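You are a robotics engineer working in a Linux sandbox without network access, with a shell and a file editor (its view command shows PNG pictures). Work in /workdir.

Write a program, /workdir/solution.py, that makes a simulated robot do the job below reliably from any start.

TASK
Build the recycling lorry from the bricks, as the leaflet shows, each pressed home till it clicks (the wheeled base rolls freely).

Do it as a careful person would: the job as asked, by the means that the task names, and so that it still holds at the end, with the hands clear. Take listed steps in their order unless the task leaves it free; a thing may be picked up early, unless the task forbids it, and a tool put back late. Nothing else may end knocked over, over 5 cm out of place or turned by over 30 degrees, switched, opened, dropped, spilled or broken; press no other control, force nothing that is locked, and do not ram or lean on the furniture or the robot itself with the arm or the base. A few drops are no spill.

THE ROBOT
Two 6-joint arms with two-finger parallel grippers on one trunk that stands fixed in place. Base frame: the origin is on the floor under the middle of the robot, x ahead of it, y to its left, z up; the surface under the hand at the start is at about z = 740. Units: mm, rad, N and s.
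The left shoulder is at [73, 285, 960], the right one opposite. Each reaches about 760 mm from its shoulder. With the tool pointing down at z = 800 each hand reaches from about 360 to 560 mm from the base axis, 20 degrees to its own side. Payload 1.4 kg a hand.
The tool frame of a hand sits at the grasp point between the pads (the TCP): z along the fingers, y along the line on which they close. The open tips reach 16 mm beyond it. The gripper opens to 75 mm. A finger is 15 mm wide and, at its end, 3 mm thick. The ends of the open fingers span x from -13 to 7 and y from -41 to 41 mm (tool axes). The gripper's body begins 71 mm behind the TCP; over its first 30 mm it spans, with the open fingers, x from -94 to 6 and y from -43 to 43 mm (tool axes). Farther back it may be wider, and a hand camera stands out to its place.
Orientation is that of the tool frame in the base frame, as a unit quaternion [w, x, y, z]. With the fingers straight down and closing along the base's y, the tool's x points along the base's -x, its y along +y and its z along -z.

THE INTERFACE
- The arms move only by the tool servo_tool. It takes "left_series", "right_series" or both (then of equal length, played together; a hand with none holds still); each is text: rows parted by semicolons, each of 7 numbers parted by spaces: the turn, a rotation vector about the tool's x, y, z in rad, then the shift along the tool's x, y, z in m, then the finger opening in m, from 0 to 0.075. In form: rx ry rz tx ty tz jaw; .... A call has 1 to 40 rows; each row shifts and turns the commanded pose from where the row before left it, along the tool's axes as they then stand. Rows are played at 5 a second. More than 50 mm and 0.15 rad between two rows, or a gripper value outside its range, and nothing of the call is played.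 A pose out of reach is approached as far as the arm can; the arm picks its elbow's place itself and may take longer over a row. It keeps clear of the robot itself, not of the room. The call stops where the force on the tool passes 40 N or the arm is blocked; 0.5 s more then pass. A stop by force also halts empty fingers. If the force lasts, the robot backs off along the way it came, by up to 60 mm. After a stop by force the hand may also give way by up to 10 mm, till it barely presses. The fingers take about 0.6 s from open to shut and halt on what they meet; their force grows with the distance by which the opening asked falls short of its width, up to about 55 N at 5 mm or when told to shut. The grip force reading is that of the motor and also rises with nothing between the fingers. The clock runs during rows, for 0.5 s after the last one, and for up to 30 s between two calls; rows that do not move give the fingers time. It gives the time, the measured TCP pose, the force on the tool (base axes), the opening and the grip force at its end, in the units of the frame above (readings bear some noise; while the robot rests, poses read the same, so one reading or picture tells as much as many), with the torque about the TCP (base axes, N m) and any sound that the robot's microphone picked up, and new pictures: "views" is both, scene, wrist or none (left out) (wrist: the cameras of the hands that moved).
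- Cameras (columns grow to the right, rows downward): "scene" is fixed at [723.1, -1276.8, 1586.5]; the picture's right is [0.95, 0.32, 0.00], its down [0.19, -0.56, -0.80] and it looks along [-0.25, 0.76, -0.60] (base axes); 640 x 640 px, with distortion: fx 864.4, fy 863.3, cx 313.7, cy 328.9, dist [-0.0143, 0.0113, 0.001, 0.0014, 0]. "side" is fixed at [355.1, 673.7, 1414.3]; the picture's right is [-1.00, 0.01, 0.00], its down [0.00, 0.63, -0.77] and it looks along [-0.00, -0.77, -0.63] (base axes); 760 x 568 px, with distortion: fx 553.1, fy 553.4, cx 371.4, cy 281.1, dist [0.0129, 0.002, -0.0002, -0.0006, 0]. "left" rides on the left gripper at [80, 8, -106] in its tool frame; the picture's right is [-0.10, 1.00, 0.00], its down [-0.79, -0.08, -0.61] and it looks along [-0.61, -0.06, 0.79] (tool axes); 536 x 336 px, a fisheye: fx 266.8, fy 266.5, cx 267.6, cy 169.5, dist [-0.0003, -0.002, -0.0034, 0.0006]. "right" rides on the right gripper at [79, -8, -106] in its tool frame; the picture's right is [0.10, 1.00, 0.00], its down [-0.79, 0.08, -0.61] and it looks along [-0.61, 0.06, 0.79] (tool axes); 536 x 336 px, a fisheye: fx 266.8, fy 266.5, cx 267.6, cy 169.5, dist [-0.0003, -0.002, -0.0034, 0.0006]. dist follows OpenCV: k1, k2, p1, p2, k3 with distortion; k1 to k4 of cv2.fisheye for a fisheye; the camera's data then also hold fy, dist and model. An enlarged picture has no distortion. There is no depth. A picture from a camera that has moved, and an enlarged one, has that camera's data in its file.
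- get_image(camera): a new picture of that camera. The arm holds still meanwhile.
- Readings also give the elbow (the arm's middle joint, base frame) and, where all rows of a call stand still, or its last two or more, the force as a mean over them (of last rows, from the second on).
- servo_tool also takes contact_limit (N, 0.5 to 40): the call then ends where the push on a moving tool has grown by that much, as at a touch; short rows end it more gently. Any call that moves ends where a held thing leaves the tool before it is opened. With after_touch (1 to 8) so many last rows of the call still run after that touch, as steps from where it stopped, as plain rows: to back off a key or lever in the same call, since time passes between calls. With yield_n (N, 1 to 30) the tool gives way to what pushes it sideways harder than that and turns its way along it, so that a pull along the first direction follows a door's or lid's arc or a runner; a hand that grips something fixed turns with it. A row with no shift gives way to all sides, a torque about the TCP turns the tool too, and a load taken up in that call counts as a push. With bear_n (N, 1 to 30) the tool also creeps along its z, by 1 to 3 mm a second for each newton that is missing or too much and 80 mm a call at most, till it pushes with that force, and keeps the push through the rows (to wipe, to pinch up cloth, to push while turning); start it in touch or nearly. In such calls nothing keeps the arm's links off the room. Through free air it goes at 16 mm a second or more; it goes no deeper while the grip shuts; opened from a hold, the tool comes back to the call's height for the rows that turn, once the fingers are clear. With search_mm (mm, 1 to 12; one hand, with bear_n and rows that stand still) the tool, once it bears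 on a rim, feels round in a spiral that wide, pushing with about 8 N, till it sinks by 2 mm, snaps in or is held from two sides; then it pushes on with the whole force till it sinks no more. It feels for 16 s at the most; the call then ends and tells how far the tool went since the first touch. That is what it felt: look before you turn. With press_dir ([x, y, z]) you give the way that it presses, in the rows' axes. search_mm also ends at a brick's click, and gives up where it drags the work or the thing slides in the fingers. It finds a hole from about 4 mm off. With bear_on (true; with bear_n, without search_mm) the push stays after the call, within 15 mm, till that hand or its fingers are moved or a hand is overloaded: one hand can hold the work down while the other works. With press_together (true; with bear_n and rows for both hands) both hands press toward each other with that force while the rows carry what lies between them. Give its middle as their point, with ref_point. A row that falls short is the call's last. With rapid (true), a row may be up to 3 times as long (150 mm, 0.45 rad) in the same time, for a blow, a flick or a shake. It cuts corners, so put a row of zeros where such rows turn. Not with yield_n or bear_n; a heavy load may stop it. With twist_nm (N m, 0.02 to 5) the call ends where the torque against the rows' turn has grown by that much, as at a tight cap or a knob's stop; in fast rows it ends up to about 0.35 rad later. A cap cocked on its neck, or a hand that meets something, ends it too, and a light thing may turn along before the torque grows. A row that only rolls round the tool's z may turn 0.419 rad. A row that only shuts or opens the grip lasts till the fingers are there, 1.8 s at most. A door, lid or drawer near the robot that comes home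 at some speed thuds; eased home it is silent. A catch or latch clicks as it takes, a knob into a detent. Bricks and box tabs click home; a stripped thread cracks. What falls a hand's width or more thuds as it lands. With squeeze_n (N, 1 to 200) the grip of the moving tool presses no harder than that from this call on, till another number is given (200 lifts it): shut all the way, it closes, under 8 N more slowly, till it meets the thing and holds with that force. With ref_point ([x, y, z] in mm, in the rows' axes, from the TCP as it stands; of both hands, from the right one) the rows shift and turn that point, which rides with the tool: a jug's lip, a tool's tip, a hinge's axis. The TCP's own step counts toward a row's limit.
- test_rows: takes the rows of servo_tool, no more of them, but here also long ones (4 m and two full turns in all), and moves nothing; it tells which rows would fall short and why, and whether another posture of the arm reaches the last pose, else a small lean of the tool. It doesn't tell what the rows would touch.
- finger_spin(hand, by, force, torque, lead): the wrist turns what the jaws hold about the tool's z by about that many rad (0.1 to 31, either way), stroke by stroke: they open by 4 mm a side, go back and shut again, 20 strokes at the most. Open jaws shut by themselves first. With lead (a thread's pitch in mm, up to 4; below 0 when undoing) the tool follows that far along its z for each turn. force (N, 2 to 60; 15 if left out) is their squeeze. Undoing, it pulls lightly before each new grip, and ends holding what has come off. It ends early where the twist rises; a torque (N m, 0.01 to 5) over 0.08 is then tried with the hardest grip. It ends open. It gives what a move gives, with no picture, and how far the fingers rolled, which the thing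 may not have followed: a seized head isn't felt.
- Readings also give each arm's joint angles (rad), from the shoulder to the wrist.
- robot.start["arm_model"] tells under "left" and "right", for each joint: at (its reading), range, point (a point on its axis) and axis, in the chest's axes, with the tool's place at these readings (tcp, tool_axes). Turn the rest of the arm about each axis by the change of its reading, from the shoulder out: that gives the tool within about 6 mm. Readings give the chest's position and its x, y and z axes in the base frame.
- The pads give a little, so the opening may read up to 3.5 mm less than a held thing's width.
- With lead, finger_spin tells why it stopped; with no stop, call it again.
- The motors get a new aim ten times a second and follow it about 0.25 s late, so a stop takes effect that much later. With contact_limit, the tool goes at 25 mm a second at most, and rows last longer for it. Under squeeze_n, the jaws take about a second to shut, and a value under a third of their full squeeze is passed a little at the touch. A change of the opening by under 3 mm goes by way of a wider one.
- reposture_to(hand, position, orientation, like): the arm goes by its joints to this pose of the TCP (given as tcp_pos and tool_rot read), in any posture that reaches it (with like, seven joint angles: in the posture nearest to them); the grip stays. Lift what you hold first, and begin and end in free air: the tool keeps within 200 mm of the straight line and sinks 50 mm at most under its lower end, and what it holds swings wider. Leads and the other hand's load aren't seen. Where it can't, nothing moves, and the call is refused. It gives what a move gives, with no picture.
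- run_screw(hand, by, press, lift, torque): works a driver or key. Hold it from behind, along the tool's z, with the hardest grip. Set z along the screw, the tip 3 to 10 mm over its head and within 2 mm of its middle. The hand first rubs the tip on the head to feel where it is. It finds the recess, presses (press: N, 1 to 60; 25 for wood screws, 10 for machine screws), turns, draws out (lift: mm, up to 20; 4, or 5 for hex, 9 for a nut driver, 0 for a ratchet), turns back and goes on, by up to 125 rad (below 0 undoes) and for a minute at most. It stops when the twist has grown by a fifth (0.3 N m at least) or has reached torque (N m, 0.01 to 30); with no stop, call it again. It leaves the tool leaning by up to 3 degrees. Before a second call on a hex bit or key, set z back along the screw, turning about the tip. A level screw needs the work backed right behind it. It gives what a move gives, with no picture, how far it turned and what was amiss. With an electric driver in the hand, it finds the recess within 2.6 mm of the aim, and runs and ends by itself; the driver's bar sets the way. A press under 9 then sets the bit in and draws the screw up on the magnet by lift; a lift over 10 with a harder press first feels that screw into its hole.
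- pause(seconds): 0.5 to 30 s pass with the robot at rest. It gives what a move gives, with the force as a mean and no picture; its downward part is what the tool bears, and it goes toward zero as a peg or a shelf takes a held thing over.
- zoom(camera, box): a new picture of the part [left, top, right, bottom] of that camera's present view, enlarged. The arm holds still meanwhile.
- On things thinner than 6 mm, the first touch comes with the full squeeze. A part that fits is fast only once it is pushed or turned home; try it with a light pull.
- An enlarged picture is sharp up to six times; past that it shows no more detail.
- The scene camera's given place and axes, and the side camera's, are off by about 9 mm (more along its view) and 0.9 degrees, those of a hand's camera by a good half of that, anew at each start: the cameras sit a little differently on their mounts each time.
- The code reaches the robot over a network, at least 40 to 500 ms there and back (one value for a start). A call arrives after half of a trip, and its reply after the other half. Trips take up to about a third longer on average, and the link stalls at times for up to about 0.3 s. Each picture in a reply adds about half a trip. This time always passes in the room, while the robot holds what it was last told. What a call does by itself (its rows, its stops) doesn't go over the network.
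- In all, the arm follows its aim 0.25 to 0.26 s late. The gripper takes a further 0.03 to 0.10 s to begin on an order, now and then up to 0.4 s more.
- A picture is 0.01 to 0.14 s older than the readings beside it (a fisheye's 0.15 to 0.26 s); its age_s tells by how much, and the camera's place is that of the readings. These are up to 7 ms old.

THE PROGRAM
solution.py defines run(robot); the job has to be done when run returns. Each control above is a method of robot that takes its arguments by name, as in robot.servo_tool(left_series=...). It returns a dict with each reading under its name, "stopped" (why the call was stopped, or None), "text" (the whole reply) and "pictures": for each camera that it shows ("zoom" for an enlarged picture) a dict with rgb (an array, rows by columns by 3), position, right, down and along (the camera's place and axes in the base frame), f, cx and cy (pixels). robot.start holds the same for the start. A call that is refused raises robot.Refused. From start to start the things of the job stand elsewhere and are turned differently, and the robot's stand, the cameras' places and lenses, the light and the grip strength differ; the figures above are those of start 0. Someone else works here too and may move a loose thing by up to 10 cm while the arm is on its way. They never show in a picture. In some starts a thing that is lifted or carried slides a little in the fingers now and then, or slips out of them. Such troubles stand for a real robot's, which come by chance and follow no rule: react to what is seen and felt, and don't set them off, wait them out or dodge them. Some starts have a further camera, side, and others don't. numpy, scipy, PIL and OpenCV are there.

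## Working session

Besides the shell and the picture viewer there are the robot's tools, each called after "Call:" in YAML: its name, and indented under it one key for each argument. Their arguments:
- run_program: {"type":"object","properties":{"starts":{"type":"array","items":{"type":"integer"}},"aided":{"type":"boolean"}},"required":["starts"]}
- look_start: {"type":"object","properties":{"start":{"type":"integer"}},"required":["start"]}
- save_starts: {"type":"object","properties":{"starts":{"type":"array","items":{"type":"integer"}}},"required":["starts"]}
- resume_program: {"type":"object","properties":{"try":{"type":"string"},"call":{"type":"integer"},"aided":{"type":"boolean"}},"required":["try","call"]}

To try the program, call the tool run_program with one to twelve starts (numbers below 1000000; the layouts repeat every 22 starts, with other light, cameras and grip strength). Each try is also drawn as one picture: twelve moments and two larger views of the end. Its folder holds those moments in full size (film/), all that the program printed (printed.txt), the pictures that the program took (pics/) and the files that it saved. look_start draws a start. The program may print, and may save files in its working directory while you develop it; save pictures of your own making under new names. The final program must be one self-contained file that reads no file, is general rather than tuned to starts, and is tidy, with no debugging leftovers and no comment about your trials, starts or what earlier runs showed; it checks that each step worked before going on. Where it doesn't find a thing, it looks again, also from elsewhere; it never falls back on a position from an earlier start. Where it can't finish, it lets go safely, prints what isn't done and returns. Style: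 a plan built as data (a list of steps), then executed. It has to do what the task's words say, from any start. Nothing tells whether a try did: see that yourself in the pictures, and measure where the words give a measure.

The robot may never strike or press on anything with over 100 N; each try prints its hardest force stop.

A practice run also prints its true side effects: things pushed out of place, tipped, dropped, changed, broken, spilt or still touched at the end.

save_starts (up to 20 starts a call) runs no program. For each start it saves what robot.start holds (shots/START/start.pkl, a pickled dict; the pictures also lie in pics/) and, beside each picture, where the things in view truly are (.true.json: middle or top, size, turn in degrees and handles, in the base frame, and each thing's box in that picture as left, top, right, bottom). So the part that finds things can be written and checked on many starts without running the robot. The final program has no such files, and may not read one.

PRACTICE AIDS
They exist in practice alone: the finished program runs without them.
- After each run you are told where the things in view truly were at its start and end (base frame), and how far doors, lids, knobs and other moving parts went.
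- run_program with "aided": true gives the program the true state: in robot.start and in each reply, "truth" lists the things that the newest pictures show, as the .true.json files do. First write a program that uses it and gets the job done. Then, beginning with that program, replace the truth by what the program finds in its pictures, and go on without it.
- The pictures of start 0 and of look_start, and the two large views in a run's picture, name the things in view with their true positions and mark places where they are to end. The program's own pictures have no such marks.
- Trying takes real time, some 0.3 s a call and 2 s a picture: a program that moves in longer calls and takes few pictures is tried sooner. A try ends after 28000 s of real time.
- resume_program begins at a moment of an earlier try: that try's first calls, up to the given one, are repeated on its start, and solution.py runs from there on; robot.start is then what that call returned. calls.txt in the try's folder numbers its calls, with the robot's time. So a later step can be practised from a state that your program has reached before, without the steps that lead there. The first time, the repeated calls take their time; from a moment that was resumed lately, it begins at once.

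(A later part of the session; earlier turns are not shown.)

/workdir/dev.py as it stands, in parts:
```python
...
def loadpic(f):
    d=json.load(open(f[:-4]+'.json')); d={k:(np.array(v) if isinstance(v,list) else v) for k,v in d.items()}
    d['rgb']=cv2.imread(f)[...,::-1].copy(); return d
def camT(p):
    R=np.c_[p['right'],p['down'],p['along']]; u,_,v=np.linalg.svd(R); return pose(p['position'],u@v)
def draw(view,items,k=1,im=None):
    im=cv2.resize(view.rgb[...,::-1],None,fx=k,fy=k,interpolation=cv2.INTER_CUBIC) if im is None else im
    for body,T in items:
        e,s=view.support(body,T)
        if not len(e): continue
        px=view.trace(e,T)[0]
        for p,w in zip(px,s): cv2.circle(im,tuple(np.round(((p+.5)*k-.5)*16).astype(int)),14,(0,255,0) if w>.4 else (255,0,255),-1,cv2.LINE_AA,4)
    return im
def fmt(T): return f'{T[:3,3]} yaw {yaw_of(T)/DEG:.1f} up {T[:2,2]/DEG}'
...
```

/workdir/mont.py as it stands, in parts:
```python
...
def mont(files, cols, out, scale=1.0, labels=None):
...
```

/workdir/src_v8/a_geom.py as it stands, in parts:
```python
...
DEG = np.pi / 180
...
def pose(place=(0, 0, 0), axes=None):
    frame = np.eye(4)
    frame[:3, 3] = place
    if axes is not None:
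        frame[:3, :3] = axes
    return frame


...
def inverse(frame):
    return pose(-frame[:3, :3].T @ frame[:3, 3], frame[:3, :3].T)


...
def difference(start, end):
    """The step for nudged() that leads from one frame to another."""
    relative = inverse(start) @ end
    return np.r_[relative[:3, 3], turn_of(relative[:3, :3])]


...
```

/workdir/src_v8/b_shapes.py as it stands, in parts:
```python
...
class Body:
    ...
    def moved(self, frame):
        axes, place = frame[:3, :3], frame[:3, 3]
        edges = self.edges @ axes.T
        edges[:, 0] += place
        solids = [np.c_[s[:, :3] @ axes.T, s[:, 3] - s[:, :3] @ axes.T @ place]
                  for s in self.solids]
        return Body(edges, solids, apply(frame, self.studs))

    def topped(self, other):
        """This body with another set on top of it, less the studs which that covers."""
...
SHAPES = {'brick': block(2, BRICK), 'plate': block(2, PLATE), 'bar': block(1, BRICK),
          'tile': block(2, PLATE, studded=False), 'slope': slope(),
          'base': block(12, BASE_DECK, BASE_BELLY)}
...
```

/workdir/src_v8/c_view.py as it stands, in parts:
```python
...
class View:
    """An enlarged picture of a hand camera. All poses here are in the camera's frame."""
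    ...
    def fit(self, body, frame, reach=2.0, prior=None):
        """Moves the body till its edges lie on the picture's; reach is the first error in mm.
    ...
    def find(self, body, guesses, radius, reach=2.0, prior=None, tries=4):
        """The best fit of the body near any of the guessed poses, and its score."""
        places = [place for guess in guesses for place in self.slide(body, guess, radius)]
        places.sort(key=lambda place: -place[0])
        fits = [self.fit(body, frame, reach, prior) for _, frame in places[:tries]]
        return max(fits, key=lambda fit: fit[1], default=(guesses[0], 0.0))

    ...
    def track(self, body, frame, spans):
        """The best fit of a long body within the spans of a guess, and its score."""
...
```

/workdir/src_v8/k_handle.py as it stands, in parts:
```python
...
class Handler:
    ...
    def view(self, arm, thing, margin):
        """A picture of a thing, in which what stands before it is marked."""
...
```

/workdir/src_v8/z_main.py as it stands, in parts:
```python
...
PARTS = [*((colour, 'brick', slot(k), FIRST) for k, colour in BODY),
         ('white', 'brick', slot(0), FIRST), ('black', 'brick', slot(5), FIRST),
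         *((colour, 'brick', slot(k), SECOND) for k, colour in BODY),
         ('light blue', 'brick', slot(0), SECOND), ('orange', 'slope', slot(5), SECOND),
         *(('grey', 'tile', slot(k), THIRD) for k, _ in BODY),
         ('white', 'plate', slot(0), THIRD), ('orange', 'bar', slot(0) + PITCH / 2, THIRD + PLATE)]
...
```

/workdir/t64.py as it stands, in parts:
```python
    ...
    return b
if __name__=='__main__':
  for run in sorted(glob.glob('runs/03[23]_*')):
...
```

```bash
cd /workdir && python3 -c "
from mont import *
mont([f'runs/034_start194/pics/{k}_zoom.png' for k in (842,844,846,848,850,853)],3,'v/a.png',0.8)
"; cat src/k_handle.py | head -150
```

```text
# ------------------------------------------------------------------ taking things up and putting them down

def turned_about(vector, thing):
    """A turn about a thing's middle, in its own frame."""
    middle = pose(Z * SIZES[thing.shape][2] / 2)
    return middle @ pose(axes=turn(vector)) @ inverse(middle)


def squared(thing, held, share=1.0):
    """A pose in the tool's frame moved midway between the pads, and by this share turned flat against them."""
    axis = held[:3, abs(held[1, :3]).argmax()]
    axes = turn(share * np.cross(axis * np.sign(axis[1]), Y)) @ held[:3, :3]
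    return pose(middle_of(thing.shape, held) * [1, 0, 1], axes) @ pose(-Z * SIZES[thing.shape][2] / 2)


def find_held(view, thing, held, settled=True):
    """A held thing's pose in the camera's frame.

    It may have slid or swung between the fingers; if it was gripped askew, it may have stayed so."""
    tool, body, closing = inverse(view.arm.eye), thing.body, abs(held[1, :3]) > 0.7
    shares, fits = (1, 0.5, 0) if abs(held[1, :3]).max() < np.cos(5 * DEG) else (1,), [(None, 0.0)]
    if settled:
        fits.append(view.fit(body, tool @ held, 0.4, (tool @ held, [0.2] * 3 + [0.3 * DEG] * 3)))
    elif thing.shape == 'base':
        fits += [view.track(body, tool @ squared(thing, held, share), (6, 4, 4, 2 * DEG)) for share in shares]
    best = max(((*fit, fit[1] + 0.07) for fit in fits), key=lambda fit: fit[2])
    swing, enough = 18 if settled else 42, {'black': 0.33, 'dark grey': 0.5}.get(thing.colour, 0.6)
    for angles, search, handicap in (((0,), 4, 0.0), ((0, -7, 7), 8, 0.04), (range(-swing, swing + 1, 6), 18, 0.1)):
        for share in shares:
            start, give = squared(thing, held, share), 1 if share == 1 else 6
            pads = (tool @ start, np.r_[np.where(closing, 0.3 * give, 10), np.where(closing, 1, 0.5 * DEG * give)])
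            guesses = [tool @ pose(TIP, turn(Y * angle * DEG)) @ pose(-TIP) @ start for angle in angles]
            seen, score = view.find(body, guesses, search, 1.2 + 0.8 * (search > 4), pads, 1 + search // 4)
            if abs(difference(pads[0], seen)[:3] @ closing) < 3 + give:
                best = max(best, (seen, score, score - handicap - 0.03 * (share < 1)), key=lambda fit: fit[2])
        if best[1] > enough:
            break
    if best[2] < min(enough, 0.42):
        show(view, [(thing.body, seen)], f'not held {score:.2f}')  #DBG
        raise Trouble(f'{thing} is not in the hand as it should be')
    note('    held score', round(best[1], 2))  #DBG
    return best[0]


class Handler:
    """Takes, carries and puts down things with either hand."""

    def __init__(self, world, scout):
        self.world, self.scout = world, scout
        self.taken = None  # the thing last taken, its pose in the tool's frame and the tool's pose then

    def view(self, arm, thing, margin):
        """A picture of a thing, in which what stands before it is marked."""
        view, camera = arm.look(thing.middle, max(SIZES[thing.shape]) * 0.6 + margin), arm.camera
        ray = np.linspace(thing.middle, camera[:3, 3], 20)
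        view.screens += [(other.body.moved(inverse(camera) @ other.frame), 1.0) for other in self.world.things
                         if other is not thing and box_gap(ray, other.boxes()[0]).min() < 100]
        view.screens.append((PLINTH_BODY.moved(inverse(camera)), 1.0))
        return view

    def sight(self, arm, thing, search):
        """Looks at a thing afresh, within so many mm of where it should be and then farther."""
        for search in (search, 30, 110) if thing.load else (search, 30):
            view = self.view(arm, thing, search + 6)
            guess = inverse(arm.camera) @ thing.frame
            step = (2.5 if thing.shape == 'base' else 5) * DEG
            turns = np.arange(-(search // 10), search // 10 + 1) * step * (1 + (search > 30))
            guesses = [guess @ turned_about(thing.frame[2, :3] * angle, thing) for angle in turns]
            if thing.shape != 'base':
                seen, score = view.find(thing.body, guesses, search, tries=3)
                score *= (colour_costs(view, thing.shape, seen)[:, thing.misfits.argmin()] < 20).any()
            else:
                guess = guess if search < 30 else view.find(thing.body, guesses, search)[0]
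                seen, score = best_slot(view, thing, view.track(thing.body, guess, (7.5, 8, 3, 3 * DEG))[0], 25)
            show(view, [(thing.body, seen)], f'sight {score:.2f}'); note('  sight', search, round(score, 2), sd(difference(thing.frame, arm.camera @ seen)))  #DBG
            if score > (0.62 if 6 < search < 30 else 0.5):
                break
        else:
            thing.lost = True
            raise Trouble(f'{thing} is not where it was')
        seen = stud_end(view, thing.shape, seen)
        change = difference(thing.frame, arm.camera @ seen)
        first = not any(sighting[0] is arm for sighting in thing.sightings[-1:])
        if length(change[:3]) > (25 if first else 7) or length(change[3:]) > (0.12 if first else 0.07):
            self.world.moved(thing, arm.camera @ seen)
        thing.sighted(view, seen)
        if len(thing.sightings) > 1 and length(change[:3]) > 5:
            self.world.calibrate((6, 3, 1))
        thing.frame, thing.lost = arm.camera @ seen, False
        return change

    def watch(self, arm, thing):
        """Corrects the pose of a thing that lies between the fingers, if enough of it shows."""
        view, guess = self.view(arm, thing, 11), inverse(arm.camera) @ thing.frame
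        if thing.shape == 'base':
            seen, score = view.track(thing.body, guess, (6, 6, 2, 2 * DEG))
        else:
            up = abs(thing.frame[2, :3]) > 0.7
            seen, score = view.find(thing.body, [guess], 5, 1.5,
                                    (guess, np.r_[np.where(up, 0.6, 4), np.where(up, 2, 0.5) * DEG]), 3)
        show(view, [(thing.body, seen)], f'watch {score:.2f}'); note('  watch', round(score, 2), sd(difference(guess, seen)))  #DBG
        if score > 0.52 and abs((arm.camera @ seen - thing.frame)[2, 3]) < 3:
            thing.frame = arm.camera @ seen

    def rise(self, arm, height):
        heights = [*np.arange(3, min(height, 22), 5), (height + 20) / 2, height, height]
        swings = 1.0 * (np.array(heights) < 21)
        arm.play(arm.swaying([shifted(arm.aimed, Z * z) for z in heights], swings))

    def descend(self, thing, grip):
        """Lowers the open fingers on both sides of a thing; beside a thin one they touch the ground."""
        arm, size = grip.arm, thing.resting()[1]
        thin, offset, opening = size[2] < 10, np.zeros(3), grip.opening
        touching = thin and tilt_of(thing.frame) < 4 * DEG
        for height in (HOVER, 9, 9, 9):
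            tool = shifted(thing.frame @ grip.tool, -offset)
            aims = [arm.solve(shifted(tool, Z * height))[0]] * 2 * (height < HOVER)
            arm.play(aims + (arm.landing if touching else arm.easing)(tool, height), opening)
            self.watch(arm, thing)
            miss = apply(arm.tool, TIP) - apply(thing.frame @ grip.tool, TIP)
            note('  at grip', miss, 'force', arm.force)  #DBG
            if length(miss[:2]) < 2.5 and -2 < miss[2] < (3.0 if touching else 1.6 if thin else 2.2):
                return
            if thin and miss[2] > 1.5 and length(miss[:2]) < 3:
                opening = grip.width + 6
            offset = np.clip(offset + 0.6 * miss * [1, 1, not touching], [-6, -6, -3], [6, 6, 3])
        if abs(miss @ arm.tool[:3, 0]) > 7 or miss[2] > (4.0 if thin else 6.0):
            raise Trouble('the fingers did not get down beside the part')

    def take(self, thing, grip):
        """Takes a thing up; gives its pose in the tool's frame."""
        arm, hover = grip.arm, shifted(thing.frame @ grip.tool, Z * HOVER)
        self.scout.engage(arm)
        thing.tried.append(grip.tool)
        arm.play(way(self.world, arm, hover), grip.opening)
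        for _ in range(4):
            if arm.trims < 2:
                arm.play(arm.easing(hover))
                arm.trim()
        if not self.world.hidden(thing, arm.camera[:3, 3]):
            change = self.sight(arm, thing, 14)
            cost = awkwardness(self.world, arm, np.array([thing.frame @ grip.tool]), grip.opening, [thing])[0]
            note('  grip cost', round(grip.cost, 1), round(cost, 1))  #DBG
            if length(change[:3]) > (4 if cost > grip.cost + 3 else 16) or length(change[3:]) > 0.15:
                thing.tried = thing.tried[:-1]
                raise Trouble('the grip has to be planned anew')
            thing.tried = thing.tried or [grip.tool]
        self.descend(thing, grip)
```

View /workdir/v/a.png

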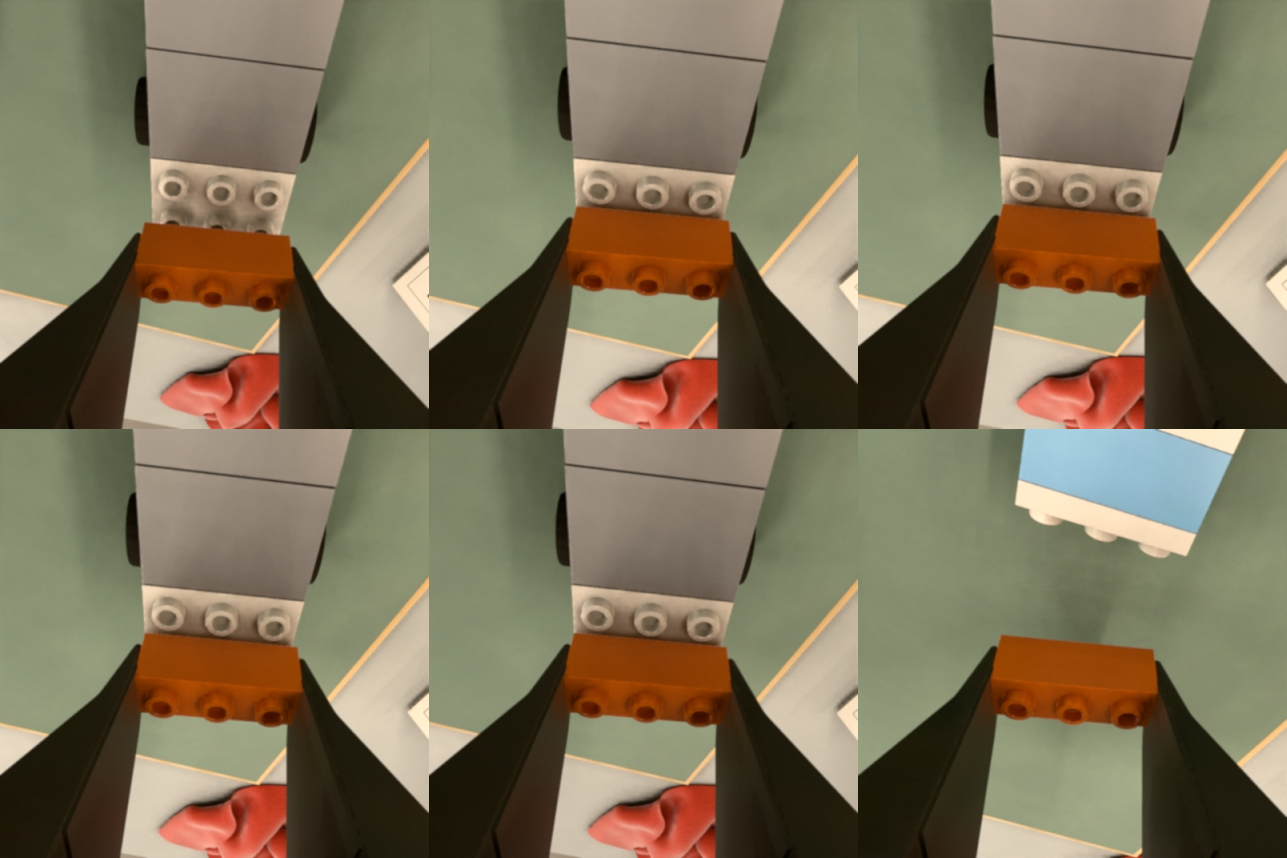

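```bash
cd /workdir && cat dev.py; sed -n 1,200p src/h_world.py | head -130; grep -n "class View" -A40 src/c_view.py | head -80; grep -n "def look" -A28 src/e_arm.py | head -80
```

```text
import sys, json, glob, pickle, time, numpy as np, cv2
for _f in ['/workdir/src/a_geom.py','/workdir/exp/dbg.py']+sorted(glob.glob('/workdir/src/[b-z]_*.py')): exec(compile(open(_f).read(),_f,'exec'))
from mont import mont
np.set_printoptions(precision=2, suppress=True, linewidth=200)
def loadpic(f):
    d=json.load(open(f[:-4]+'.json')); d={k:(np.array(v) if isinstance(v,list) else v) for k,v in d.items()}
    d['rgb']=cv2.imread(f)[...,::-1].copy(); return d
def camT(p):
    R=np.c_[p['right'],p['down'],p['along']]; u,_,v=np.linalg.svd(R); return pose(p['position'],u@v)
def draw(view,items,k=1,im=None):
    im=cv2.resize(view.rgb[...,::-1],None,fx=k,fy=k,interpolation=cv2.INTER_CUBIC) if im is None else im
    for body,T in items:
        e,s=view.support(body,T)
        if not len(e): continue
        px=view.trace(e,T)[0]
        for p,w in zip(px,s): cv2.circle(im,tuple(np.round(((p+.5)*k-.5)*16).astype(int)),14,(0,255,0) if w>.4 else (255,0,255),-1,cv2.LINE_AA,4)
    return im
def fmt(T): return f'{T[:3,3]} yaw {yaw_of(T)/DEG:.1f} up {T[:2,2]/DEG}'
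class FakeRobot:
    Refused=Exception
    def __init__(self,start): self.start=start
def set_arm(arm,pic,strain=0,opening=75):
    arm.angles=arm.aim=arm.chain.solve(camera_pose(pic)@inverse(arm.mount))[0]; arm.strain=strain; arm.opening=opening
def load_survey(run):
    st,out=pickle.load(open(f'/workdir/runs/{run}/survey.pkl','rb'))
    arms={s:Arm(FakeRobot(st),s) for s in ('left','right')}
    for o in out:
        if 'sight' in o: arms[o['side']].sight=o['sight']
    return st,arms,[o for o in out if 'zooms' in o]
def zview(arm,o,z):
    v=View(dict(rgb=cv2.imdecode(z['jpg'],1),f=z['f'],cx=z['cx'],cy=z['cy'])); v.arm,v.angles,v.strain=arm,z['angles'],o['strain']
    v.screens.append((finger_screens(o['opening']).moved(inverse(arm.eye)),1.5)); return v
def oview(arm,o):
    ov=Overview.__new__(Overview); ov.arm,ov.angles,ov.strain,ov.opening,ov.rgb=arm,o['angles'],o['strain'],o['opening'],o['rgb']; return ov


# ------------------------------------------------------------------ the things and where they lie

ERROR_SPREAD = np.r_[8, 5, 5, 0.01, 0.025, 0.012, [0.02] * 6, [0.002] * 6, [0.005] * 3]


class Thing:
    """A part or the base, with the sightings of it since it last moved."""

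    def __init__(self, shape, frame):
        self.shape, self.frame, self.body = shape, frame, SHAPES[shape]
        self.sightings, self.weight = [], 0.0
        self.misfits = np.where(np.isin(NAMES, PALETTES[shape]), 0.0, np.inf)  # of each colour
        self.seat = None  # its pose on the base, once it has been let go there
        self.load = []  # for the base: the parts on it
        self.tried = []  # the poses of the tool, in its own frame, at which a grip has failed
        self.mishaps = 0  # how often it has been taken to the lorry in vain from where it lies
        self.lost = False

    def __str__(self):
        return f'the {self.colour} {self.shape}'

    @property
    def middle(self):
        return middle_of(self.shape, self.frame)

    @property
    def corners(self):
        return apply(self.frame, CORNERS * SIZES[self.shape])

    @property
    def upright(self):
        return self.frame[2, 2] > 0.8

    @property
    def colour(self):
        return NAMES[self.misfits.argmin()]

    @property
    def kind(self):
        return self.colour, self.shape

    @property
    def doubtful(self):
        """Whether another colour would explain the pictures nearly as well."""
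        return np.diff(np.sort(self.misfits)[:2])[0] < 3

    def tops(self):
        """For the base: the topmost part in each of its places."""
        return list({part.seat[0, 3] // (2 * PITCH): part for part in self.load}.values())

    def resting(self):
        """A frame under its middle whose z is the thing's most upward axis, and its sizes in that."""
        up = self.frame[2, :3]
        z = np.eye(3)[abs(up).argmax()] * np.sign(up[abs(up).argmax()])
        y = Z if z[1] else Y
        axes = np.c_[np.cross(y, z), y, z]
        size = abs(axes.T) @ SIZES[self.shape]
        return pose(self.middle, self.frame[:3, :3] @ axes) @ pose(-Z * size[2] / 2), size

    def boxes(self):
        """Upright boxes that hold it."""
        frame, size = self.resting()
        yaw, studs = yaw_of(frame), STUD_HEIGHT * (self.shape != 'tile')
        grow = abs(frame[:2, 2] @ frame[:2, :2]) * size[2] / 2 + studs * (not self.upright) * X[:2]
        boxes = [(*self.middle[:2], yaw, *(size[:2] / 2 + grow), self.corners[:, 2].max() + studs * self.upright)]
        if self.shape == 'base':
            for end in (-1, 1):
                x, y, top = apply(frame, [end * 80, 0, BASE_DECK])
                boxes.append((x, y, yaw, 18, TRACK / 2, top))
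        for part in self.load:
            boxes += Thing(part.shape, self.frame @ part.seat).boxes()
        return boxes

    def like(self, frame):
        """Of the two ways round that look the same, the one nearer to this thing's pose."""
        flipped = self.shape != 'slope' and frame[:3, 1] @ self.frame[:3, 1] < 0
        return frame @ HALF_TURN if flipped else frame

    def sighted(self, view, seen):
        camera = view.arm.camera_of(view)
        seen = inverse(camera) @ self.like(camera @ seen)
        ray = seen[:3, :3].T @ unit(seen[:3, 3])
        vague = length(seen[:3, 3]) / 300 * (1.6 if self.shape in ('tile', 'bar') else 1.0)
        weight = np.eye(6) / (0.007 + 0.007 * vague) ** 2
        weight[:3, :3] = np.linalg.inv(np.eye(3) * 1.4 ** 2 + np.outer(ray, ray) * (1.5 * vague ** 2) ** 2)
        self.sightings.append((view.arm, view.angles, view.strain, seen, weight))


def error_slopes(arm, angles, strain, frame):
    """How a pose that the camera sees shifts and turns, along its own axes, with each error."""
    tool, points, axes = arm.chain.links(angles + arm.errors[6:12] + arm.errors[12:18] * strain)
    base = arm.base
    tool, points, axes = base @ tool, apply(base, points), axes @ base[:3, :3].T
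    points = np.r_[[arm.chain.foot] * 3, points, points, [apply(tool, TIP)] * 3]
    axes = np.r_[np.eye(3), axes, axes * strain[:, None], tool[:3, :3].T]
    twists = np.r_[np.eye(3, 6), np.c_[np.cross(axes, frame[:3, 3] - points), axes]]
    return np.r_[frame[:3, :3].T @ twists[:, :3].T, frame[:3, :3].T @ twists[:, 3:].T]


def calibrate(arms, things, doubts):
    """Sets the arms' errors and the things' poses so that all sightings agree.

    Most things lie flat on the board; doubts say, round by round, how far off they may seem."""
    columns = {arm: slice(21 * k, 21 * k + 21) for k, arm in enumerate(arms)}
    for doubt in doubts:
        normal = np.diag(np.tile(1 / ERROR_SPREAD ** 2, len(arms)))
        push = -normal @ np.concatenate([arm.errors for arm in arms])
        blocks = []
        for thing in things:
            own, cross, pull = np.eye(6) * 1e-6, np.zeros((len(push), 6)), np.zeros(6)
            for arm, angles, strain, seen, weight in thing.sightings:
                frame = arm.tool_at(angles, strain) @ arm.eye @ seen
                miss, slopes = difference(thing.frame, frame), error_slopes(arm, angles, strain, frame)
                weight = weight / (1 + miss @ weight @ miss / (12 * doubt ** 2))
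                normal[columns[arm], columns[arm]] += slopes.T @ weight @ slopes
                push[columns[arm]] -= slopes.T @ weight @ miss
                cross[columns[arm]] -= slopes.T @ weight
                own += weight
                pull += weight @ miss
            up = thing.frame[2, :3]
            if up[2] > 0.9 and thing.sightings:
                miss = np.array([thing.frame[2, 3] - BOARD, -up[1], up[0]])
                spread = np.array([1.3, 0.012, 0.012]) * doubt
                stiffness = 9 / spread ** 2 / (1 + ((miss / spread) ** 2).sum() / 3) ** 2
                own[2:5, 2:5] += np.diag(stiffness)
                pull[2:5] += stiffness * miss * [-1, 1, 1]
            own = np.linalg.inv(own)
            normal -= cross @ own @ cross.T
17:class View:
18-    """An enlarged picture of a hand camera. All poses here are in the camera's frame."""
19-
20-    def __init__(self, picture):
21-        self.rgb = np.ascontiguousarray(picture['rgb'])
22-        self.focal = float(picture['f'])
23-        self.centre = np.array([picture['cx'], picture['cy']], float) - 0.5
24-        self.size = np.array(self.rgb.shape[1::-1])
25-        self.screens = []  # bodies that may stand before what is looked at
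26-        self._fields = {}
27-
28-    def project(self, points):
29-        return self.centre + self.focal * points[..., :2] / np.maximum(points[..., 2:], 1.0)
30-
31-    def rays(self, pixels):
32-        pixels = np.asarray(pixels, float)
33-        return np.concatenate([(pixels - self.centre) / self.focal,
34-                               np.ones(pixels.shape[:-1] + (1,))], axis=-1)
35-
36-    def field(self, blur):
37-        if blur not in self._fields:
38-            self._fields[blur] = edge_field(self.rgb, blur)
39-        return self._fields[blur]
40-
41-    def coarse(self, shrink):
42-        """The directions of the edges in a picture that is so many times smaller."""
43-        if ('coarse', shrink) not in self._fields:
44-            field = self.field(1.0 if shrink < 3 else 2.0)
45-            field = cv2.GaussianBlur(field[..., :2] / (field[..., 2:] + 25), (0, 0), 0.6 * shrink)
46-            self._fields['coarse', shrink] = np.ascontiguousarray(field[::shrink, ::shrink])
47-        return self._fields['coarse', shrink]
48-
49-    def outline(self, body, frame):
50-        """The body's visible edge points, their pixels and the edges' normals in the picture."""
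51-        points = apply(frame, body.edges[:, 0])
52-        pixels = self.project(points)
53-        inside = ((pixels > 4) & (pixels < self.size - 5)).all(axis=1) & (points[:, 2] > 20)
54-        edges = body.visible(body.edges[inside], inverse(frame)[:3, 3])
55-        for screen, margin in self.screens:
56-            edges = edges[~screen.hides(apply(frame, edges[:, 0]), np.zeros(3), margin)]
57-        return (edges, *self.trace(edges, frame))
256:    def look(self, place, radius):
257-        """An enlarged picture of a ball about a true place."""
258-        point = apply(inverse(self.camera), place)
259-        size = np.array(self.lens['rgb'].shape[1::-1])
260-        half = round(min(self.lens['f'] * np.arctan2(radius, length(point)), size[1] / 2))
261-        middle = np.clip(self.pixel(point), half, size - half).round()
262-        box = [int(v) for v in (*(middle - half), *(middle + half))]
263-        picture = self.link.call('zoom', camera=self.side, box=box)['pictures']['zoom']
264-        view = View(picture)
265-        view.arm, view.strain = self, self.strain
266-        view.angles = self.chain.solve(camera_pose(picture) @ inverse(self.mount))[0]
267-        view.screens.append((finger_screens(self.opening).moved(inverse(self.eye)), 1.5))
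268-        return view
269-
270-    def camera_of(self, view):
271-        return self.tool_at(view.angles, view.strain) @ self.eye
272-
273:    def look_at_tips(self):
274-        return self.look(apply(self.tool, TIP), 55)
275-
276-    def fit_tips(self, views):
277-        """Sets the camera's place from the open fingertips, which are dark in every view."""
278-        greys = [cv2.GaussianBlur(view.rgb.max(axis=2).astype(np.float32), (0, 0), 1) for view in views]
279-        grey = np.max([grey / np.percentile(grey, 70) for grey in greys], axis=0)
280-        _, labels, stats, _ = cv2.connectedComponentsWithStats((grey < 0.55).astype(np.uint8))
281-        dark = np.argwhere((labels > 0) & (stats[labels, cv2.CC_STAT_AREA] > 3000))[:, ::-1]
282-        view, tool, rays = views[0], inverse(self.eye), []
283-        for side in (-1, 1):
284-            tip = np.array([6.0, side * (self.opening / 2 + 1.2), 16.0])
285-            expected = view.project(apply(tool, tip))
286-            onward = unit(expected - view.project(apply(tool, tip - [6, 0, 8])))
287-            pixels = dark[length(dark - expected) < 110]
288-            if not len(pixels):
289-                return False
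290-            ahead = pixels @ onward
291-            end = pixels[ahead > ahead.max() - 5].mean(axis=0)
292-            rays.append(view.rays(end + onward * (ahead.max() - end @ onward)))
293-        span = tool[:3, 1] * (self.opening + 2.4)
294-        ends = np.linalg.lstsq(np.c_[-rays[0], rays[1]], span, rcond=None)[0][:, None] * rays
295-        sight = self.sight + [6, 0, 16] - apply(self.eye, ends.mean(axis=0))
296-        if length(ends[1] - ends[0] - span) > 2.0 or length(sight) > 20:
297-            return False
298-        self.sight = sight
299-        self._map_sight()
300-        return True
```

```bash
cd /workdir && grep -n "def join" -A14 src/h_world.py; grep -n "def track" -B1 -A32 src/c_view.py; grep -n "def find" -A32 src/c_view.py; grep -n "def fit" -A36 src/c_view.py; sed -n 1,40p src/b_shapes.py
```

```text
164:    def join(self, part):
165-        """Makes a part one with the lorry."""
166-        self.base.load.append(part)
167-        self.base.body = self.base.body.topped(part.body.moved(part.seat))
168-        self.things.remove(part)
169-
170-    def add(self, view, shape, seen, weight, misfits):
171-        """Takes in a sighting, as of a known thing if one like it lies there."""
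172-        frame = view.arm.camera_of(view) @ seen
173-        gate = 20 if view.arm.errors.any() else 45
174-        alike = [t for t in self.things if t.shape == shape and length(t.frame[:3, 3] - frame[:3, 3]) < gate
175-                 and length(difference(t.frame, t.like(frame))[3:]) < 0.17]
176-        thing = min(alike, key=lambda t: length(t.frame[:3, 3] - frame[:3, 3]), default=None)
177-        if thing is None:
178-            thing = Thing(shape, frame)
195-
196:    def track(self, body, frame, spans):
197-        """The best fit of a long body within the spans of a guess, and its score."""
198-        best = (frame, 0.0)
199-        for _, start in self.scan(body, frame, spans)[:4]:
200-            best = max(best, self.fit(body, start, 1.2), key=lambda fit: fit[1])
201-            if best[1] > 0.76:
202-                break
203-        return best
162:    def find(self, body, guesses, radius, reach=2.0, prior=None, tries=4):
163-        """The best fit of the body near any of the guessed poses, and its score."""
164-        places = [place for guess in guesses for place in self.slide(body, guess, radius)]
165-        places.sort(key=lambda place: -place[0])
166-        fits = [self.fit(body, frame, reach, prior) for _, frame in places[:tries]]
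167-        return max(fits, key=lambda fit: fit[1], default=(guesses[0], 0.0))
168-
169-    def scan(self, body, frame, spans):
170-        """Tries a long body at shifts along its own axes and turns about its z, up to the spans.
171-
172-        Gives the merit and the pose of each of the best few."""
173-        edges, _, normals = self.outline(body, frame)
174-        if len(edges) < 20:
175-            return []
176-        depths = apply(frame, edges[:, 0])[:, 2]
177-        chosen = np.searchsorted(np.cumsum(depths ** -2), np.linspace(0, (depths ** -2).sum(), 352)[1:-1])
178-        points, normals = edges[chosen, 0], normals[chosen]
179-        doubled = np.c_[normals[:, 0] ** 2 - normals[:, 1] ** 2, 2 * normals.prod(axis=1)]
180-        counts = np.ceil(np.divide(spans, (1.0, 1.2, 1.6, 1.6 * DEG))).astype(int)
181-        ranges = [np.linspace(-span, span, 2 * count + 1) for span, count in zip(spans, counts)]
182-        shifts = np.array(list(itertools.product(*ranges[:3]))) @ frame[:3, :3].T
183-        shrink = int(np.clip(round(0.7 * self.focal / depths[chosen].mean()), 1, 6))
184-        pivot, found = pose(points.mean(axis=0)), []
185-        for yaw in ranges[3]:
186-            turned = frame @ pivot @ flat(0, 0, 0, yaw) @ inverse(pivot)
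187-            spots = self.project(np.float32(apply(turned, points)) + np.float32(shifts)[:, None]) / shrink
188-            merits = cv2.remap(self.coarse(shrink), np.float32(spots), None, cv2.INTER_LINEAR)
189-            merits = merits.reshape(len(shifts), -1) @ np.float32(doubled).ravel() / len(points)
190-            for _ in range(2):
191-                best = merits.argmax()
192-                found.append((merits[best], shifted(turned, shifts[best])))
193-                merits[abs((shifts - shifts[best]) @ frame[:3, 0]) < 1.9] = -1
194-        return sorted(found, key=lambda place: -place[0])
95:    def fit(self, body, frame, reach=2.0, prior=None):
96-        """Moves the body till its edges lie on the picture's; reach is the first error in mm.
97-
98-        A prior is a pose with the spread of its six steps. Returns the pose and its score."""
99-        scale = self.focal / frame[2, 3]
100-        finest = max(1.2, 0.22 * scale)
101-        reach = max(reach * scale, finest)
102-        stages = np.geomspace(reach, finest, 2 + int(2.2 * np.log(reach / finest)))
103-        for reach in (*stages, finest):
104-            edges, pixels, normals = self.outline(body, frame)
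105-            if len(edges) < 20:
106-                return frame, 0.0
107-            offsets, clear = self.matches(pixels, normals, reach, 1.0 if reach < 6 else 2.0)
108-            targets = pixels + offsets[:, None] * normals
109-            for _ in range(3):
110-                points = apply(frame, edges[:, 0])
111-                misses = ((targets - self.project(points)) * normals).sum(axis=1)
112-                pull = np.c_[normals, -(normals * points[:, :2]).sum(axis=1) / points[:, 2]]
113-                pull = (pull * self.focal / points[:, 2:]) @ frame[:3, :3]
114-                slopes = np.c_[pull, np.cross(edges[:, 0], pull)]
115-                weights = clear / (1 + (2 * misses / reach) ** 2) ** 2 / reach ** 2
116-                normal = (slopes.T * weights) @ slopes + np.diag([0.05] * 3 + [30.0] * 3)
117-                push = (slopes.T * weights) @ misses
118-                if prior is not None:
119-                    stiffness = 1 / np.square(prior[1])
120-                    normal += np.diag(stiffness)
121-                    push += stiffness * difference(frame, prior[0])
122-                frame = nudged(frame, np.linalg.solve(normal, push))
123-        return frame, self.score(body, frame)
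124-
125-    def support(self, body, frame):
126-        """The visible edge points, and for each how well the picture bears it out (0 to 1)."""
127-        edges, pixels, normals = self.outline(body, frame)
128-        if len(edges) < 20:
129-            return edges, np.zeros(len(edges))
130-        reach = max(1.2, 0.22 * self.focal / frame[2, 3])
131-        offsets, clear = self.matches(pixels, normals, reach, 1.0)


# ------------------------------------------------------------------ shapes of the parts

PITCH, PLAY, BEVEL = 16.0, 0.25, 0.15
BRICK, PLATE = 19.2, 6.4
STUD_HEIGHT, STUD_OUTER, STUD_INNER = 4.15, 4.6, 2.92
BASE_DECK, BASE_BELLY = 32.0, 21.7


class Body:
    """Convex solids and hollow studs, with points along their edges."""

    def __init__(self, edges, solids, studs):
        self.edges = edges  # a row holds a point, its tangent and the normals of two faces
        self.solids = solids  # each an array of planes: n . x + d <= 0 inside
        self.studs = studs  # the middle of each stud's foot

    def moved(self, frame):
        axes, place = frame[:3, :3], frame[:3, 3]
        edges = self.edges @ axes.T
        edges[:, 0] += place
        solids = [np.c_[s[:, :3] @ axes.T, s[:, 3] - s[:, :3] @ axes.T @ place]
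                  for s in self.solids]
        return Body(edges, solids, apply(frame, self.studs))

    def topped(self, other):
        """This body with another set on top of it, less the studs which that covers."""
        def free(points):
            planes = other.solids[0]
            return (points @ planes[:, :3].T + planes[:, 3]).max(axis=1) > -0.5

        return Body(np.r_[self.edges[free(self.edges[:, 0])], other.edges], self.solids + other.solids,
                    np.r_[self.studs[free(self.studs + 2 * Z)], other.studs])

    def hides(self, points, eye, margin=-0.25):
        """Which points the solids, grown by the margin, hide from the eye."""
        hidden = np.zeros(len(points), bool)
        for planes in self.solids:
            here = points @ planes[:, :3].T + planes[:, 3] - margin
```

```bash
cd /workdir && cat > t60.py <<'EOF'
from dev import *
import sys
def lorry_body():
    body=SHAPES['base']
    for colour,shape,place,height in PARTS[:-1]:
        seat=pose([place,0,height])
        body=body.topped(SHAPES[shape].moved(seat))
    return body
LB=lorry_body()
SEAT=pose([PARTS[-1][2],0,PARTS[-1][3]])
def pnp(view,obj,px):
    K=np.array([[view.focal,0,view.centre[0]],[0,view.focal,view.centre[1]],[0,0,1]])
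    ok,r,t=cv2.solvePnP(np.array(obj,float),np.array(px,float),K,None,flags=cv2.SOLVEPNP_SQPNP)
    return pose(t.ravel(),cv2.Rodrigues(r)[0])
if __name__=='__main__':
    p=loadpic('runs/034_start194/pics/844_zoom.png'); v=View(p)
    s=1/0.8
    f=lambda x,y:((x-429)*s,y*s)
    top=PARTS[-1][3]
    bar=pnp(v,[(-7.75,-23.75,0),(-7.75,23.75,0),(-7.75,-23.75,19),(-7.75,23.75,19),(0,0,23.3)],[f(577,207),f(730,219),f(567,256),f(733,272),f(647,285)])
    print(fmt(camT(p)@bar))
    bar2=pnp(v,[(-7.75,23.75,0),(-7.75,-23.75,0),(-7.75,23.75,19),(-7.75,-23.75,19),(0,0,23.3)],[f(577,207),f(730,219),f(567,256),f(733,272),f(647,285)])
    print(fmt(camT(p)@bar2))
    bar=max((bar,bar2),key=lambda T:(camT(p)@T)[2,2])
    ims=[]
    lor=None
    for k in (842,844,846,848,850,853):
        p=loadpic(f'runs/034_start194/pics/{k}_zoom.png'); v=View(p)
        b,sc=v.find(SHAPES['bar'],[bar],4,2.0)
        b,sc=v.fit(SHAPES['bar'],b,0.5)
        v.screens=[(SHAPES['bar'].moved(b),1.0)]
        l,ls=v.track(LB,b@pose(-Z*(13 if k==842 else 3))@inverse(SEAT),(7,7,5,4*DEG))
        l,ls=v.fit(LB,l,0.8)
        d=difference(l@SEAT,b)
        print(k,round(sc,2),round(ls,2),'bar in cam',b[:3,3],'miss',d[:3],d[3:]/DEG,'lorry',fmt(camT(p)@l))
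        im=draw(v,[(LB,l)]); v.screens=[]; ims.append(draw(v,[(SHAPES['bar'],b)],im=im))
    cv2.imwrite('v/a.png',np.hstack(ims[1:5:3]))
EOF
python3 t60.py
```

```text
[ 526.58 -302.87  830.85] yaw -71.4 up [  2.92 -10.89]
[ 521.13 -287.12  838.13] yaw 109.8 up [  8.25 -27.14]
842 0.58 0.8 bar in cam [ -2.9  -18.51 141.47] miss [-1.16  0.02 13.37] [-0.33 -0.16  0.35] lorry [ 498.5  -216.84  756.44] yaw -72.9 up [ 0.91 -2.85]
844 0.55 0.8 bar in cam [ -2.46 -19.81 138.19] miss [-4.06  1.06  3.52] [0.16 6.04 0.36] lorry [ 498.72 -217.63  755.89] yaw -72.9 up [ 0.92 -2.65]
846 0.55 0.81 bar in cam [ -2.43 -19.76 138.35] miss [-3.94  1.08  3.51] [0.28 5.82 0.56] lorry [ 498.75 -217.44  755.72] yaw -72.8 up [ 0.86 -2.63]
848 0.55 0.81 bar in cam [ -2.44 -19.75 138.35] miss [-3.92  1.04  3.53] [0.42 5.65 0.6 ] lorry [ 498.77 -217.45  755.76] yaw -72.8 up [ 0.86 -2.63]
850 0.54 0.8 bar in cam [ -2.49 -19.74 138.37] miss [-3.94  0.93  3.43] [0.04 5.4  0.62] lorry [ 498.89 -218.01  755.9 ] yaw -73.0 up [ 0.86 -2.63]
853 0.64 0.27 bar in cam [ -2.69 -18.53 141.64] miss [-8.36  3.    4.39] [-1.17  3.25  9.34] lorry [ 493.94 -219.45  712.04] yaw -82.3 up [ 3.47 -1.69]
```

View /workdir/v/a.png

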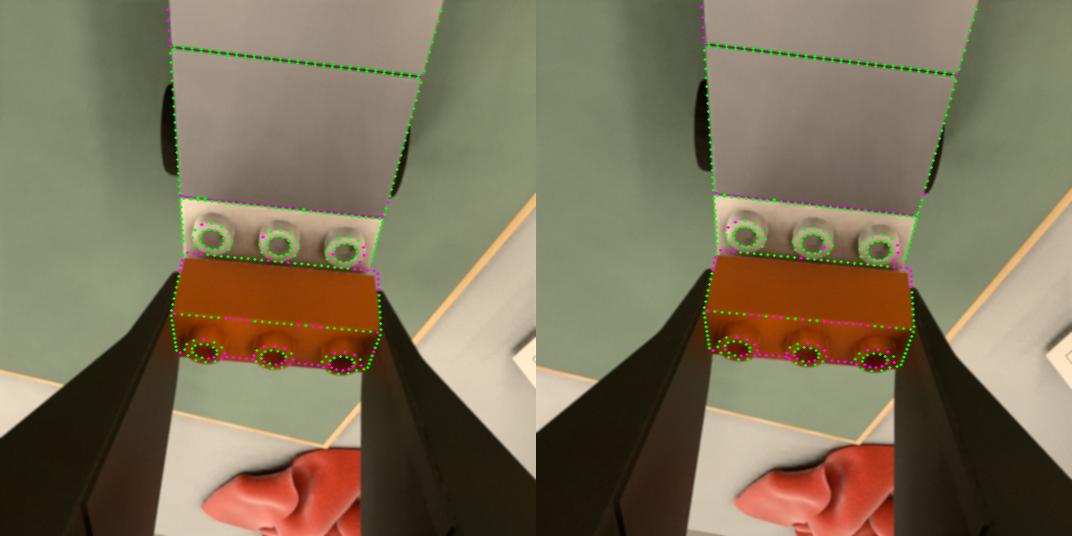

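```bash
cd /workdir && for d in runs/0{32,33}_start*; do echo "== $d"; awk '/===== orange bar/{f=1} f&&/peck|pressed/' $d/log.txt | sed 's/  */ /g' | awk '{l[NR]=$0} END{for(i=1;i<=NR;i++){ if(l[i]~/pressed/) print substr(l[i],1,50); else if(i==1|| l[i+1]~/pressed/){g=l[i]; sub(/.*gauges/,"g",g); sub(/ F .*/,"",g); print substr(l[i],1,32), g}}}' | tr '\n' '|'; echo; done | cut -c1-600
```

```text
== runs/032_start144
[215] peck [-0.27 1.8 4.23] [-0. g [0.32]|[216] peck [-0.18 -0.15 3.12] [- g [0.32]|[216] pressed 14 0 True [-0.18 -0.15 1.56] [-0.2 0|
== runs/032_start154
[207] peck [-0.88 2.84 3.79] [ 0 g [0.76]|[208] peck [-0.21 -0.06 3.43] [- g [0.76]|[208] pressed 14 0 True [-0.23 -0.06 1.71] [-0.2 -|
== runs/032_start156
[208] peck [-1.7 2.7 4.67] [ 0.  g [-0.12]|[210] peck [0.17 0.14 3.43] [ 0. g [-0.12 0.91]|[210] pressed 14 0 True [0.16 0.13 1.71] [ 0.3 0.3|
== runs/032_start158

== runs/032_start163

== runs/032_start164
[215] peck [-1.42 2.93 2.18] [ 0 g [2.37]|[217] peck [-0.12 -0.11 5.09] [- g [2.37]|[218] pressed 14 0 False [-0.14 -0.15 5.06] [-0.3 |[218] pressed 18 0 True [-0.05 -0.15 2.53] [-0.3 -|
== runs/032_start167
[249] peck [0.67 2.73 1.36] [ 0. g []|[250] pressed 14 0 False [0.72 2.71 1.49] [ 0.4 -0|[251] pressed 18 0 False [0.65 2.65 1.14] [ 0.5 -0|[252] pressed 22 8 False [1.68 2.64 3.1 ] [ 0.5 -1|[253] pressed 26 10 False [0.79 2.62 1.29] [ 0.4 -|
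== runs/032_start168
[232] peck [-0.4 2.3 4.51] [-0.3 g [0.04]|[233] peck [-0.58 0.67 4.53] [-0 g [0.04]|[234] pressed 14 0 False [-0.39 -0.08 1.69] [-0.4 |[235] pressed 18 0 False [ 0.09 -0.07 0.47] [-0.2 |[235] pressed 22 8 True [ 0.09 -0.07 0.24] [-0.2 0|
== runs/032_start169
[214] peck [-1.66 1.22 3.76] [-0 g []|[217] peck [-0.53 -0.08 3.28] [  g [0.7]|[217] pressed 14 0 True [-0.54 -0.08 1.64] [ 0.1 -|
== runs/032_start170
[281] peck [-1.45 1.88 3.64] [ 0 g [0.91]|[282] peck [-0.25 -0.07 3.54] [0 g [0.91]|[282] pressed 14 0 True [-0.27 -0.07 1.77] [0.2 0.|
== runs/032_start172
[245] peck [-1.39 1.79 3.28] [-0 g [1.27]|[247] peck [ 0.49 -0.39 5.25] [  g [1.27]|[248] pressed 14 0 False [ 0.51 -0.41 5.19] [ 0.6 |[249] pressed 18 0 False [ 0.52 -0.43 5.15] [ 0.7 |[250] peck [-0.47 -0.06 3.44] [- g [1.27]|[250] pressed 14 0 True [-0.5 -0.07 1.72] [-0.4 0.|
== runs/032_start175
[212] peck [0.64 3.53 3.85] [0.7 g [0.7]|[213] peck [-0.23 -0.06 3.36] [  g [0.7]|[213] pressed 14 0 True [-0.24 -0.06 1.68] [ 0.2 -|
== runs/033_start177
[220] peck [ 0.08 -0.14 3.99] [- g []|[220] pressed 14 0 True [ 0.08 -0.14 1.99] [-0.5 -|
== runs/033_start179
[244] peck [0.3 1.28 4.27] [0.1  g []|[248] peck [-0.23 0.77 4.6 ] [-0 g [0.4]|[249] pressed 14 0 False [-0.2 0.75 4.61] [-0. -0.|[250] pressed 18 0 False [-0.19 0.71 4.58] [-0. -0|[252] peck [-0.32 0.94 4.6 ] [0. g [0.4]|[253] pressed 14 0 False [-0.28 0.93 4.64] [0.2 0.|[254] pressed 18 0 False [-0.27 0.87 4.64] [0.4 0.|[257] peck [-0.87 0.11 4.5 ] [-0 g [0.4]|[258] pressed 14 0 False [-0.86 0.1 4.51] [-0.1 0.|[259] pressed 18 0 False [-0.04 -0.14 0.41] [ 0.2 |[260] pressed 22 8 False [-0.05 -0.13 0.39] [ 0.1 |
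== runs/033_start180
[220] peck [-1.93 4.01 3.61] [ 0 g [0.94]|[222] peck [-0.12 0.85 4.46] [ 0 g [0.94]|[223] pressed 14 0 False [-0.12 0.81 4.54] [0.4 0.|[224] pressed 18 0 False [-0.12 0.77 4.51] [0.4 0.|[225] peck [-0.28 0.03 3.06] [ 0 g [0.94]|[226] pressed 14 0 False [-0.3 0.01 0.37] [0.3 0.3|[227] pressed 18 0 False [-0.34 -0.01 0.3 ] [0.2 0|[227] pressed 22 8 True [-0.33 -0.01 0.15] [0.2 0.|
== runs/033_start181
[217] peck [-1.4 2.88 2.01] [0.5 g [2.54]|[220] peck [0.93 0.04 3.25] [-0. g [2.54 2.61 2.5 ]|[220] pressed 14 0 True [0.99 0.05 1.63] [-0. 0.1 |
== runs/033_start182
[209] peck [-1.46 2.95 3.6 ] [-0 g [0.95]|[211] peck [-0.11 0.06 3.13] [0. g [0.95 0.68]|[211] pressed 14 0 True [-0.13 0.05 1.56] [0. 0. 0|
== runs/033_start183
[232] peck [-0.72 1.95 3.3 ] [ 0 g [1.25]|[233] peck [ 0.14 -0.69 4.83] [- g [1.25]|[234] pressed 14 0 False [ 0.19 -0.68 4.75] [-0.1 |[235] pressed 18 0 False [ 0.19 -0.64 4.68] [ 0.1 |[236] peck [-0.33 0.16 3.4 ] [ 0 g [1.25]|[236] pressed 14 0 True [-0.36 0.16 1.7 ] [ 0.2 -0|
== runs/033_start184
[274] peck [-1.2 3.72 3.12] [-0. g [1.43]|[276] peck [-0.44 0.67 4.61] [-0 g [1.43]|[277] pressed 14 0 False [-0.43 0.69 4.45] [-0.6 0|[278] pressed 18 0 False [-0.41 0.76 4.25] [-0.9 0|[280] peck [-0.19 -0.07 3.5 ] [- g [1.43 1.39]|[280] pressed 14 0 True [-0.22 -0.07 1.75] [-0.1 -|
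== runs/033_start185
[278] peck [-2.19 2.1 3.98] [-0. g [0.57]|[280] peck [-0.09 -0.2 3.15] [-0 g [0.57]|[281] pressed 14 0 False [-0.17 -0.15 0.53] [-0.1 |[281] pressed 18 0 True [-0.17 -0.15 0.26] [-0.1 -|
== runs/033_start187
[208] peck [-1.78 3.36 3.64] [0. g [0.91]|[209] peck [-0.24 -0.09 3.31] [0 g [0.91]|[209] pressed 14 0 True [-0.26 -0.09 1.66] [0. 0. |
== runs/033_start193
[201] peck [0.72 2.43 4.32] [ 0. g [0.23]|[204] peck [ 0.06 -0.07 3.25] [  g [ 0.23 -0.54 0.24]|[205] pressed 14 0 False [ 0.04 -0.03 0.51] [ 0.5 |[206] pressed 18 0 False [ 0.01 -0.07 0.48] [ 0.5 |[207] pressed 22 8 False [ 0.01 -0.08 0.43] [ 0.4 |
== runs/033_start195
[209] peck [-0.74 2.53 2.89] [0. g [1.66]|[210] peck [-0.92 -0.17 4.33] [- g [1.66]|[210] pressed 14 0 True [-0.95 -0.18 2.17] [-0.3 -|
== runs/033_start196
[248] peck [-1.69 3.66 4.55] [-0 g [0.]|[250] peck [0.5 0.09 2.7 ] [ 0.1 g [0.]|[250] pressed 14 0 True [0.5 0.09 1.35] [ 0.1 0.1 |
```

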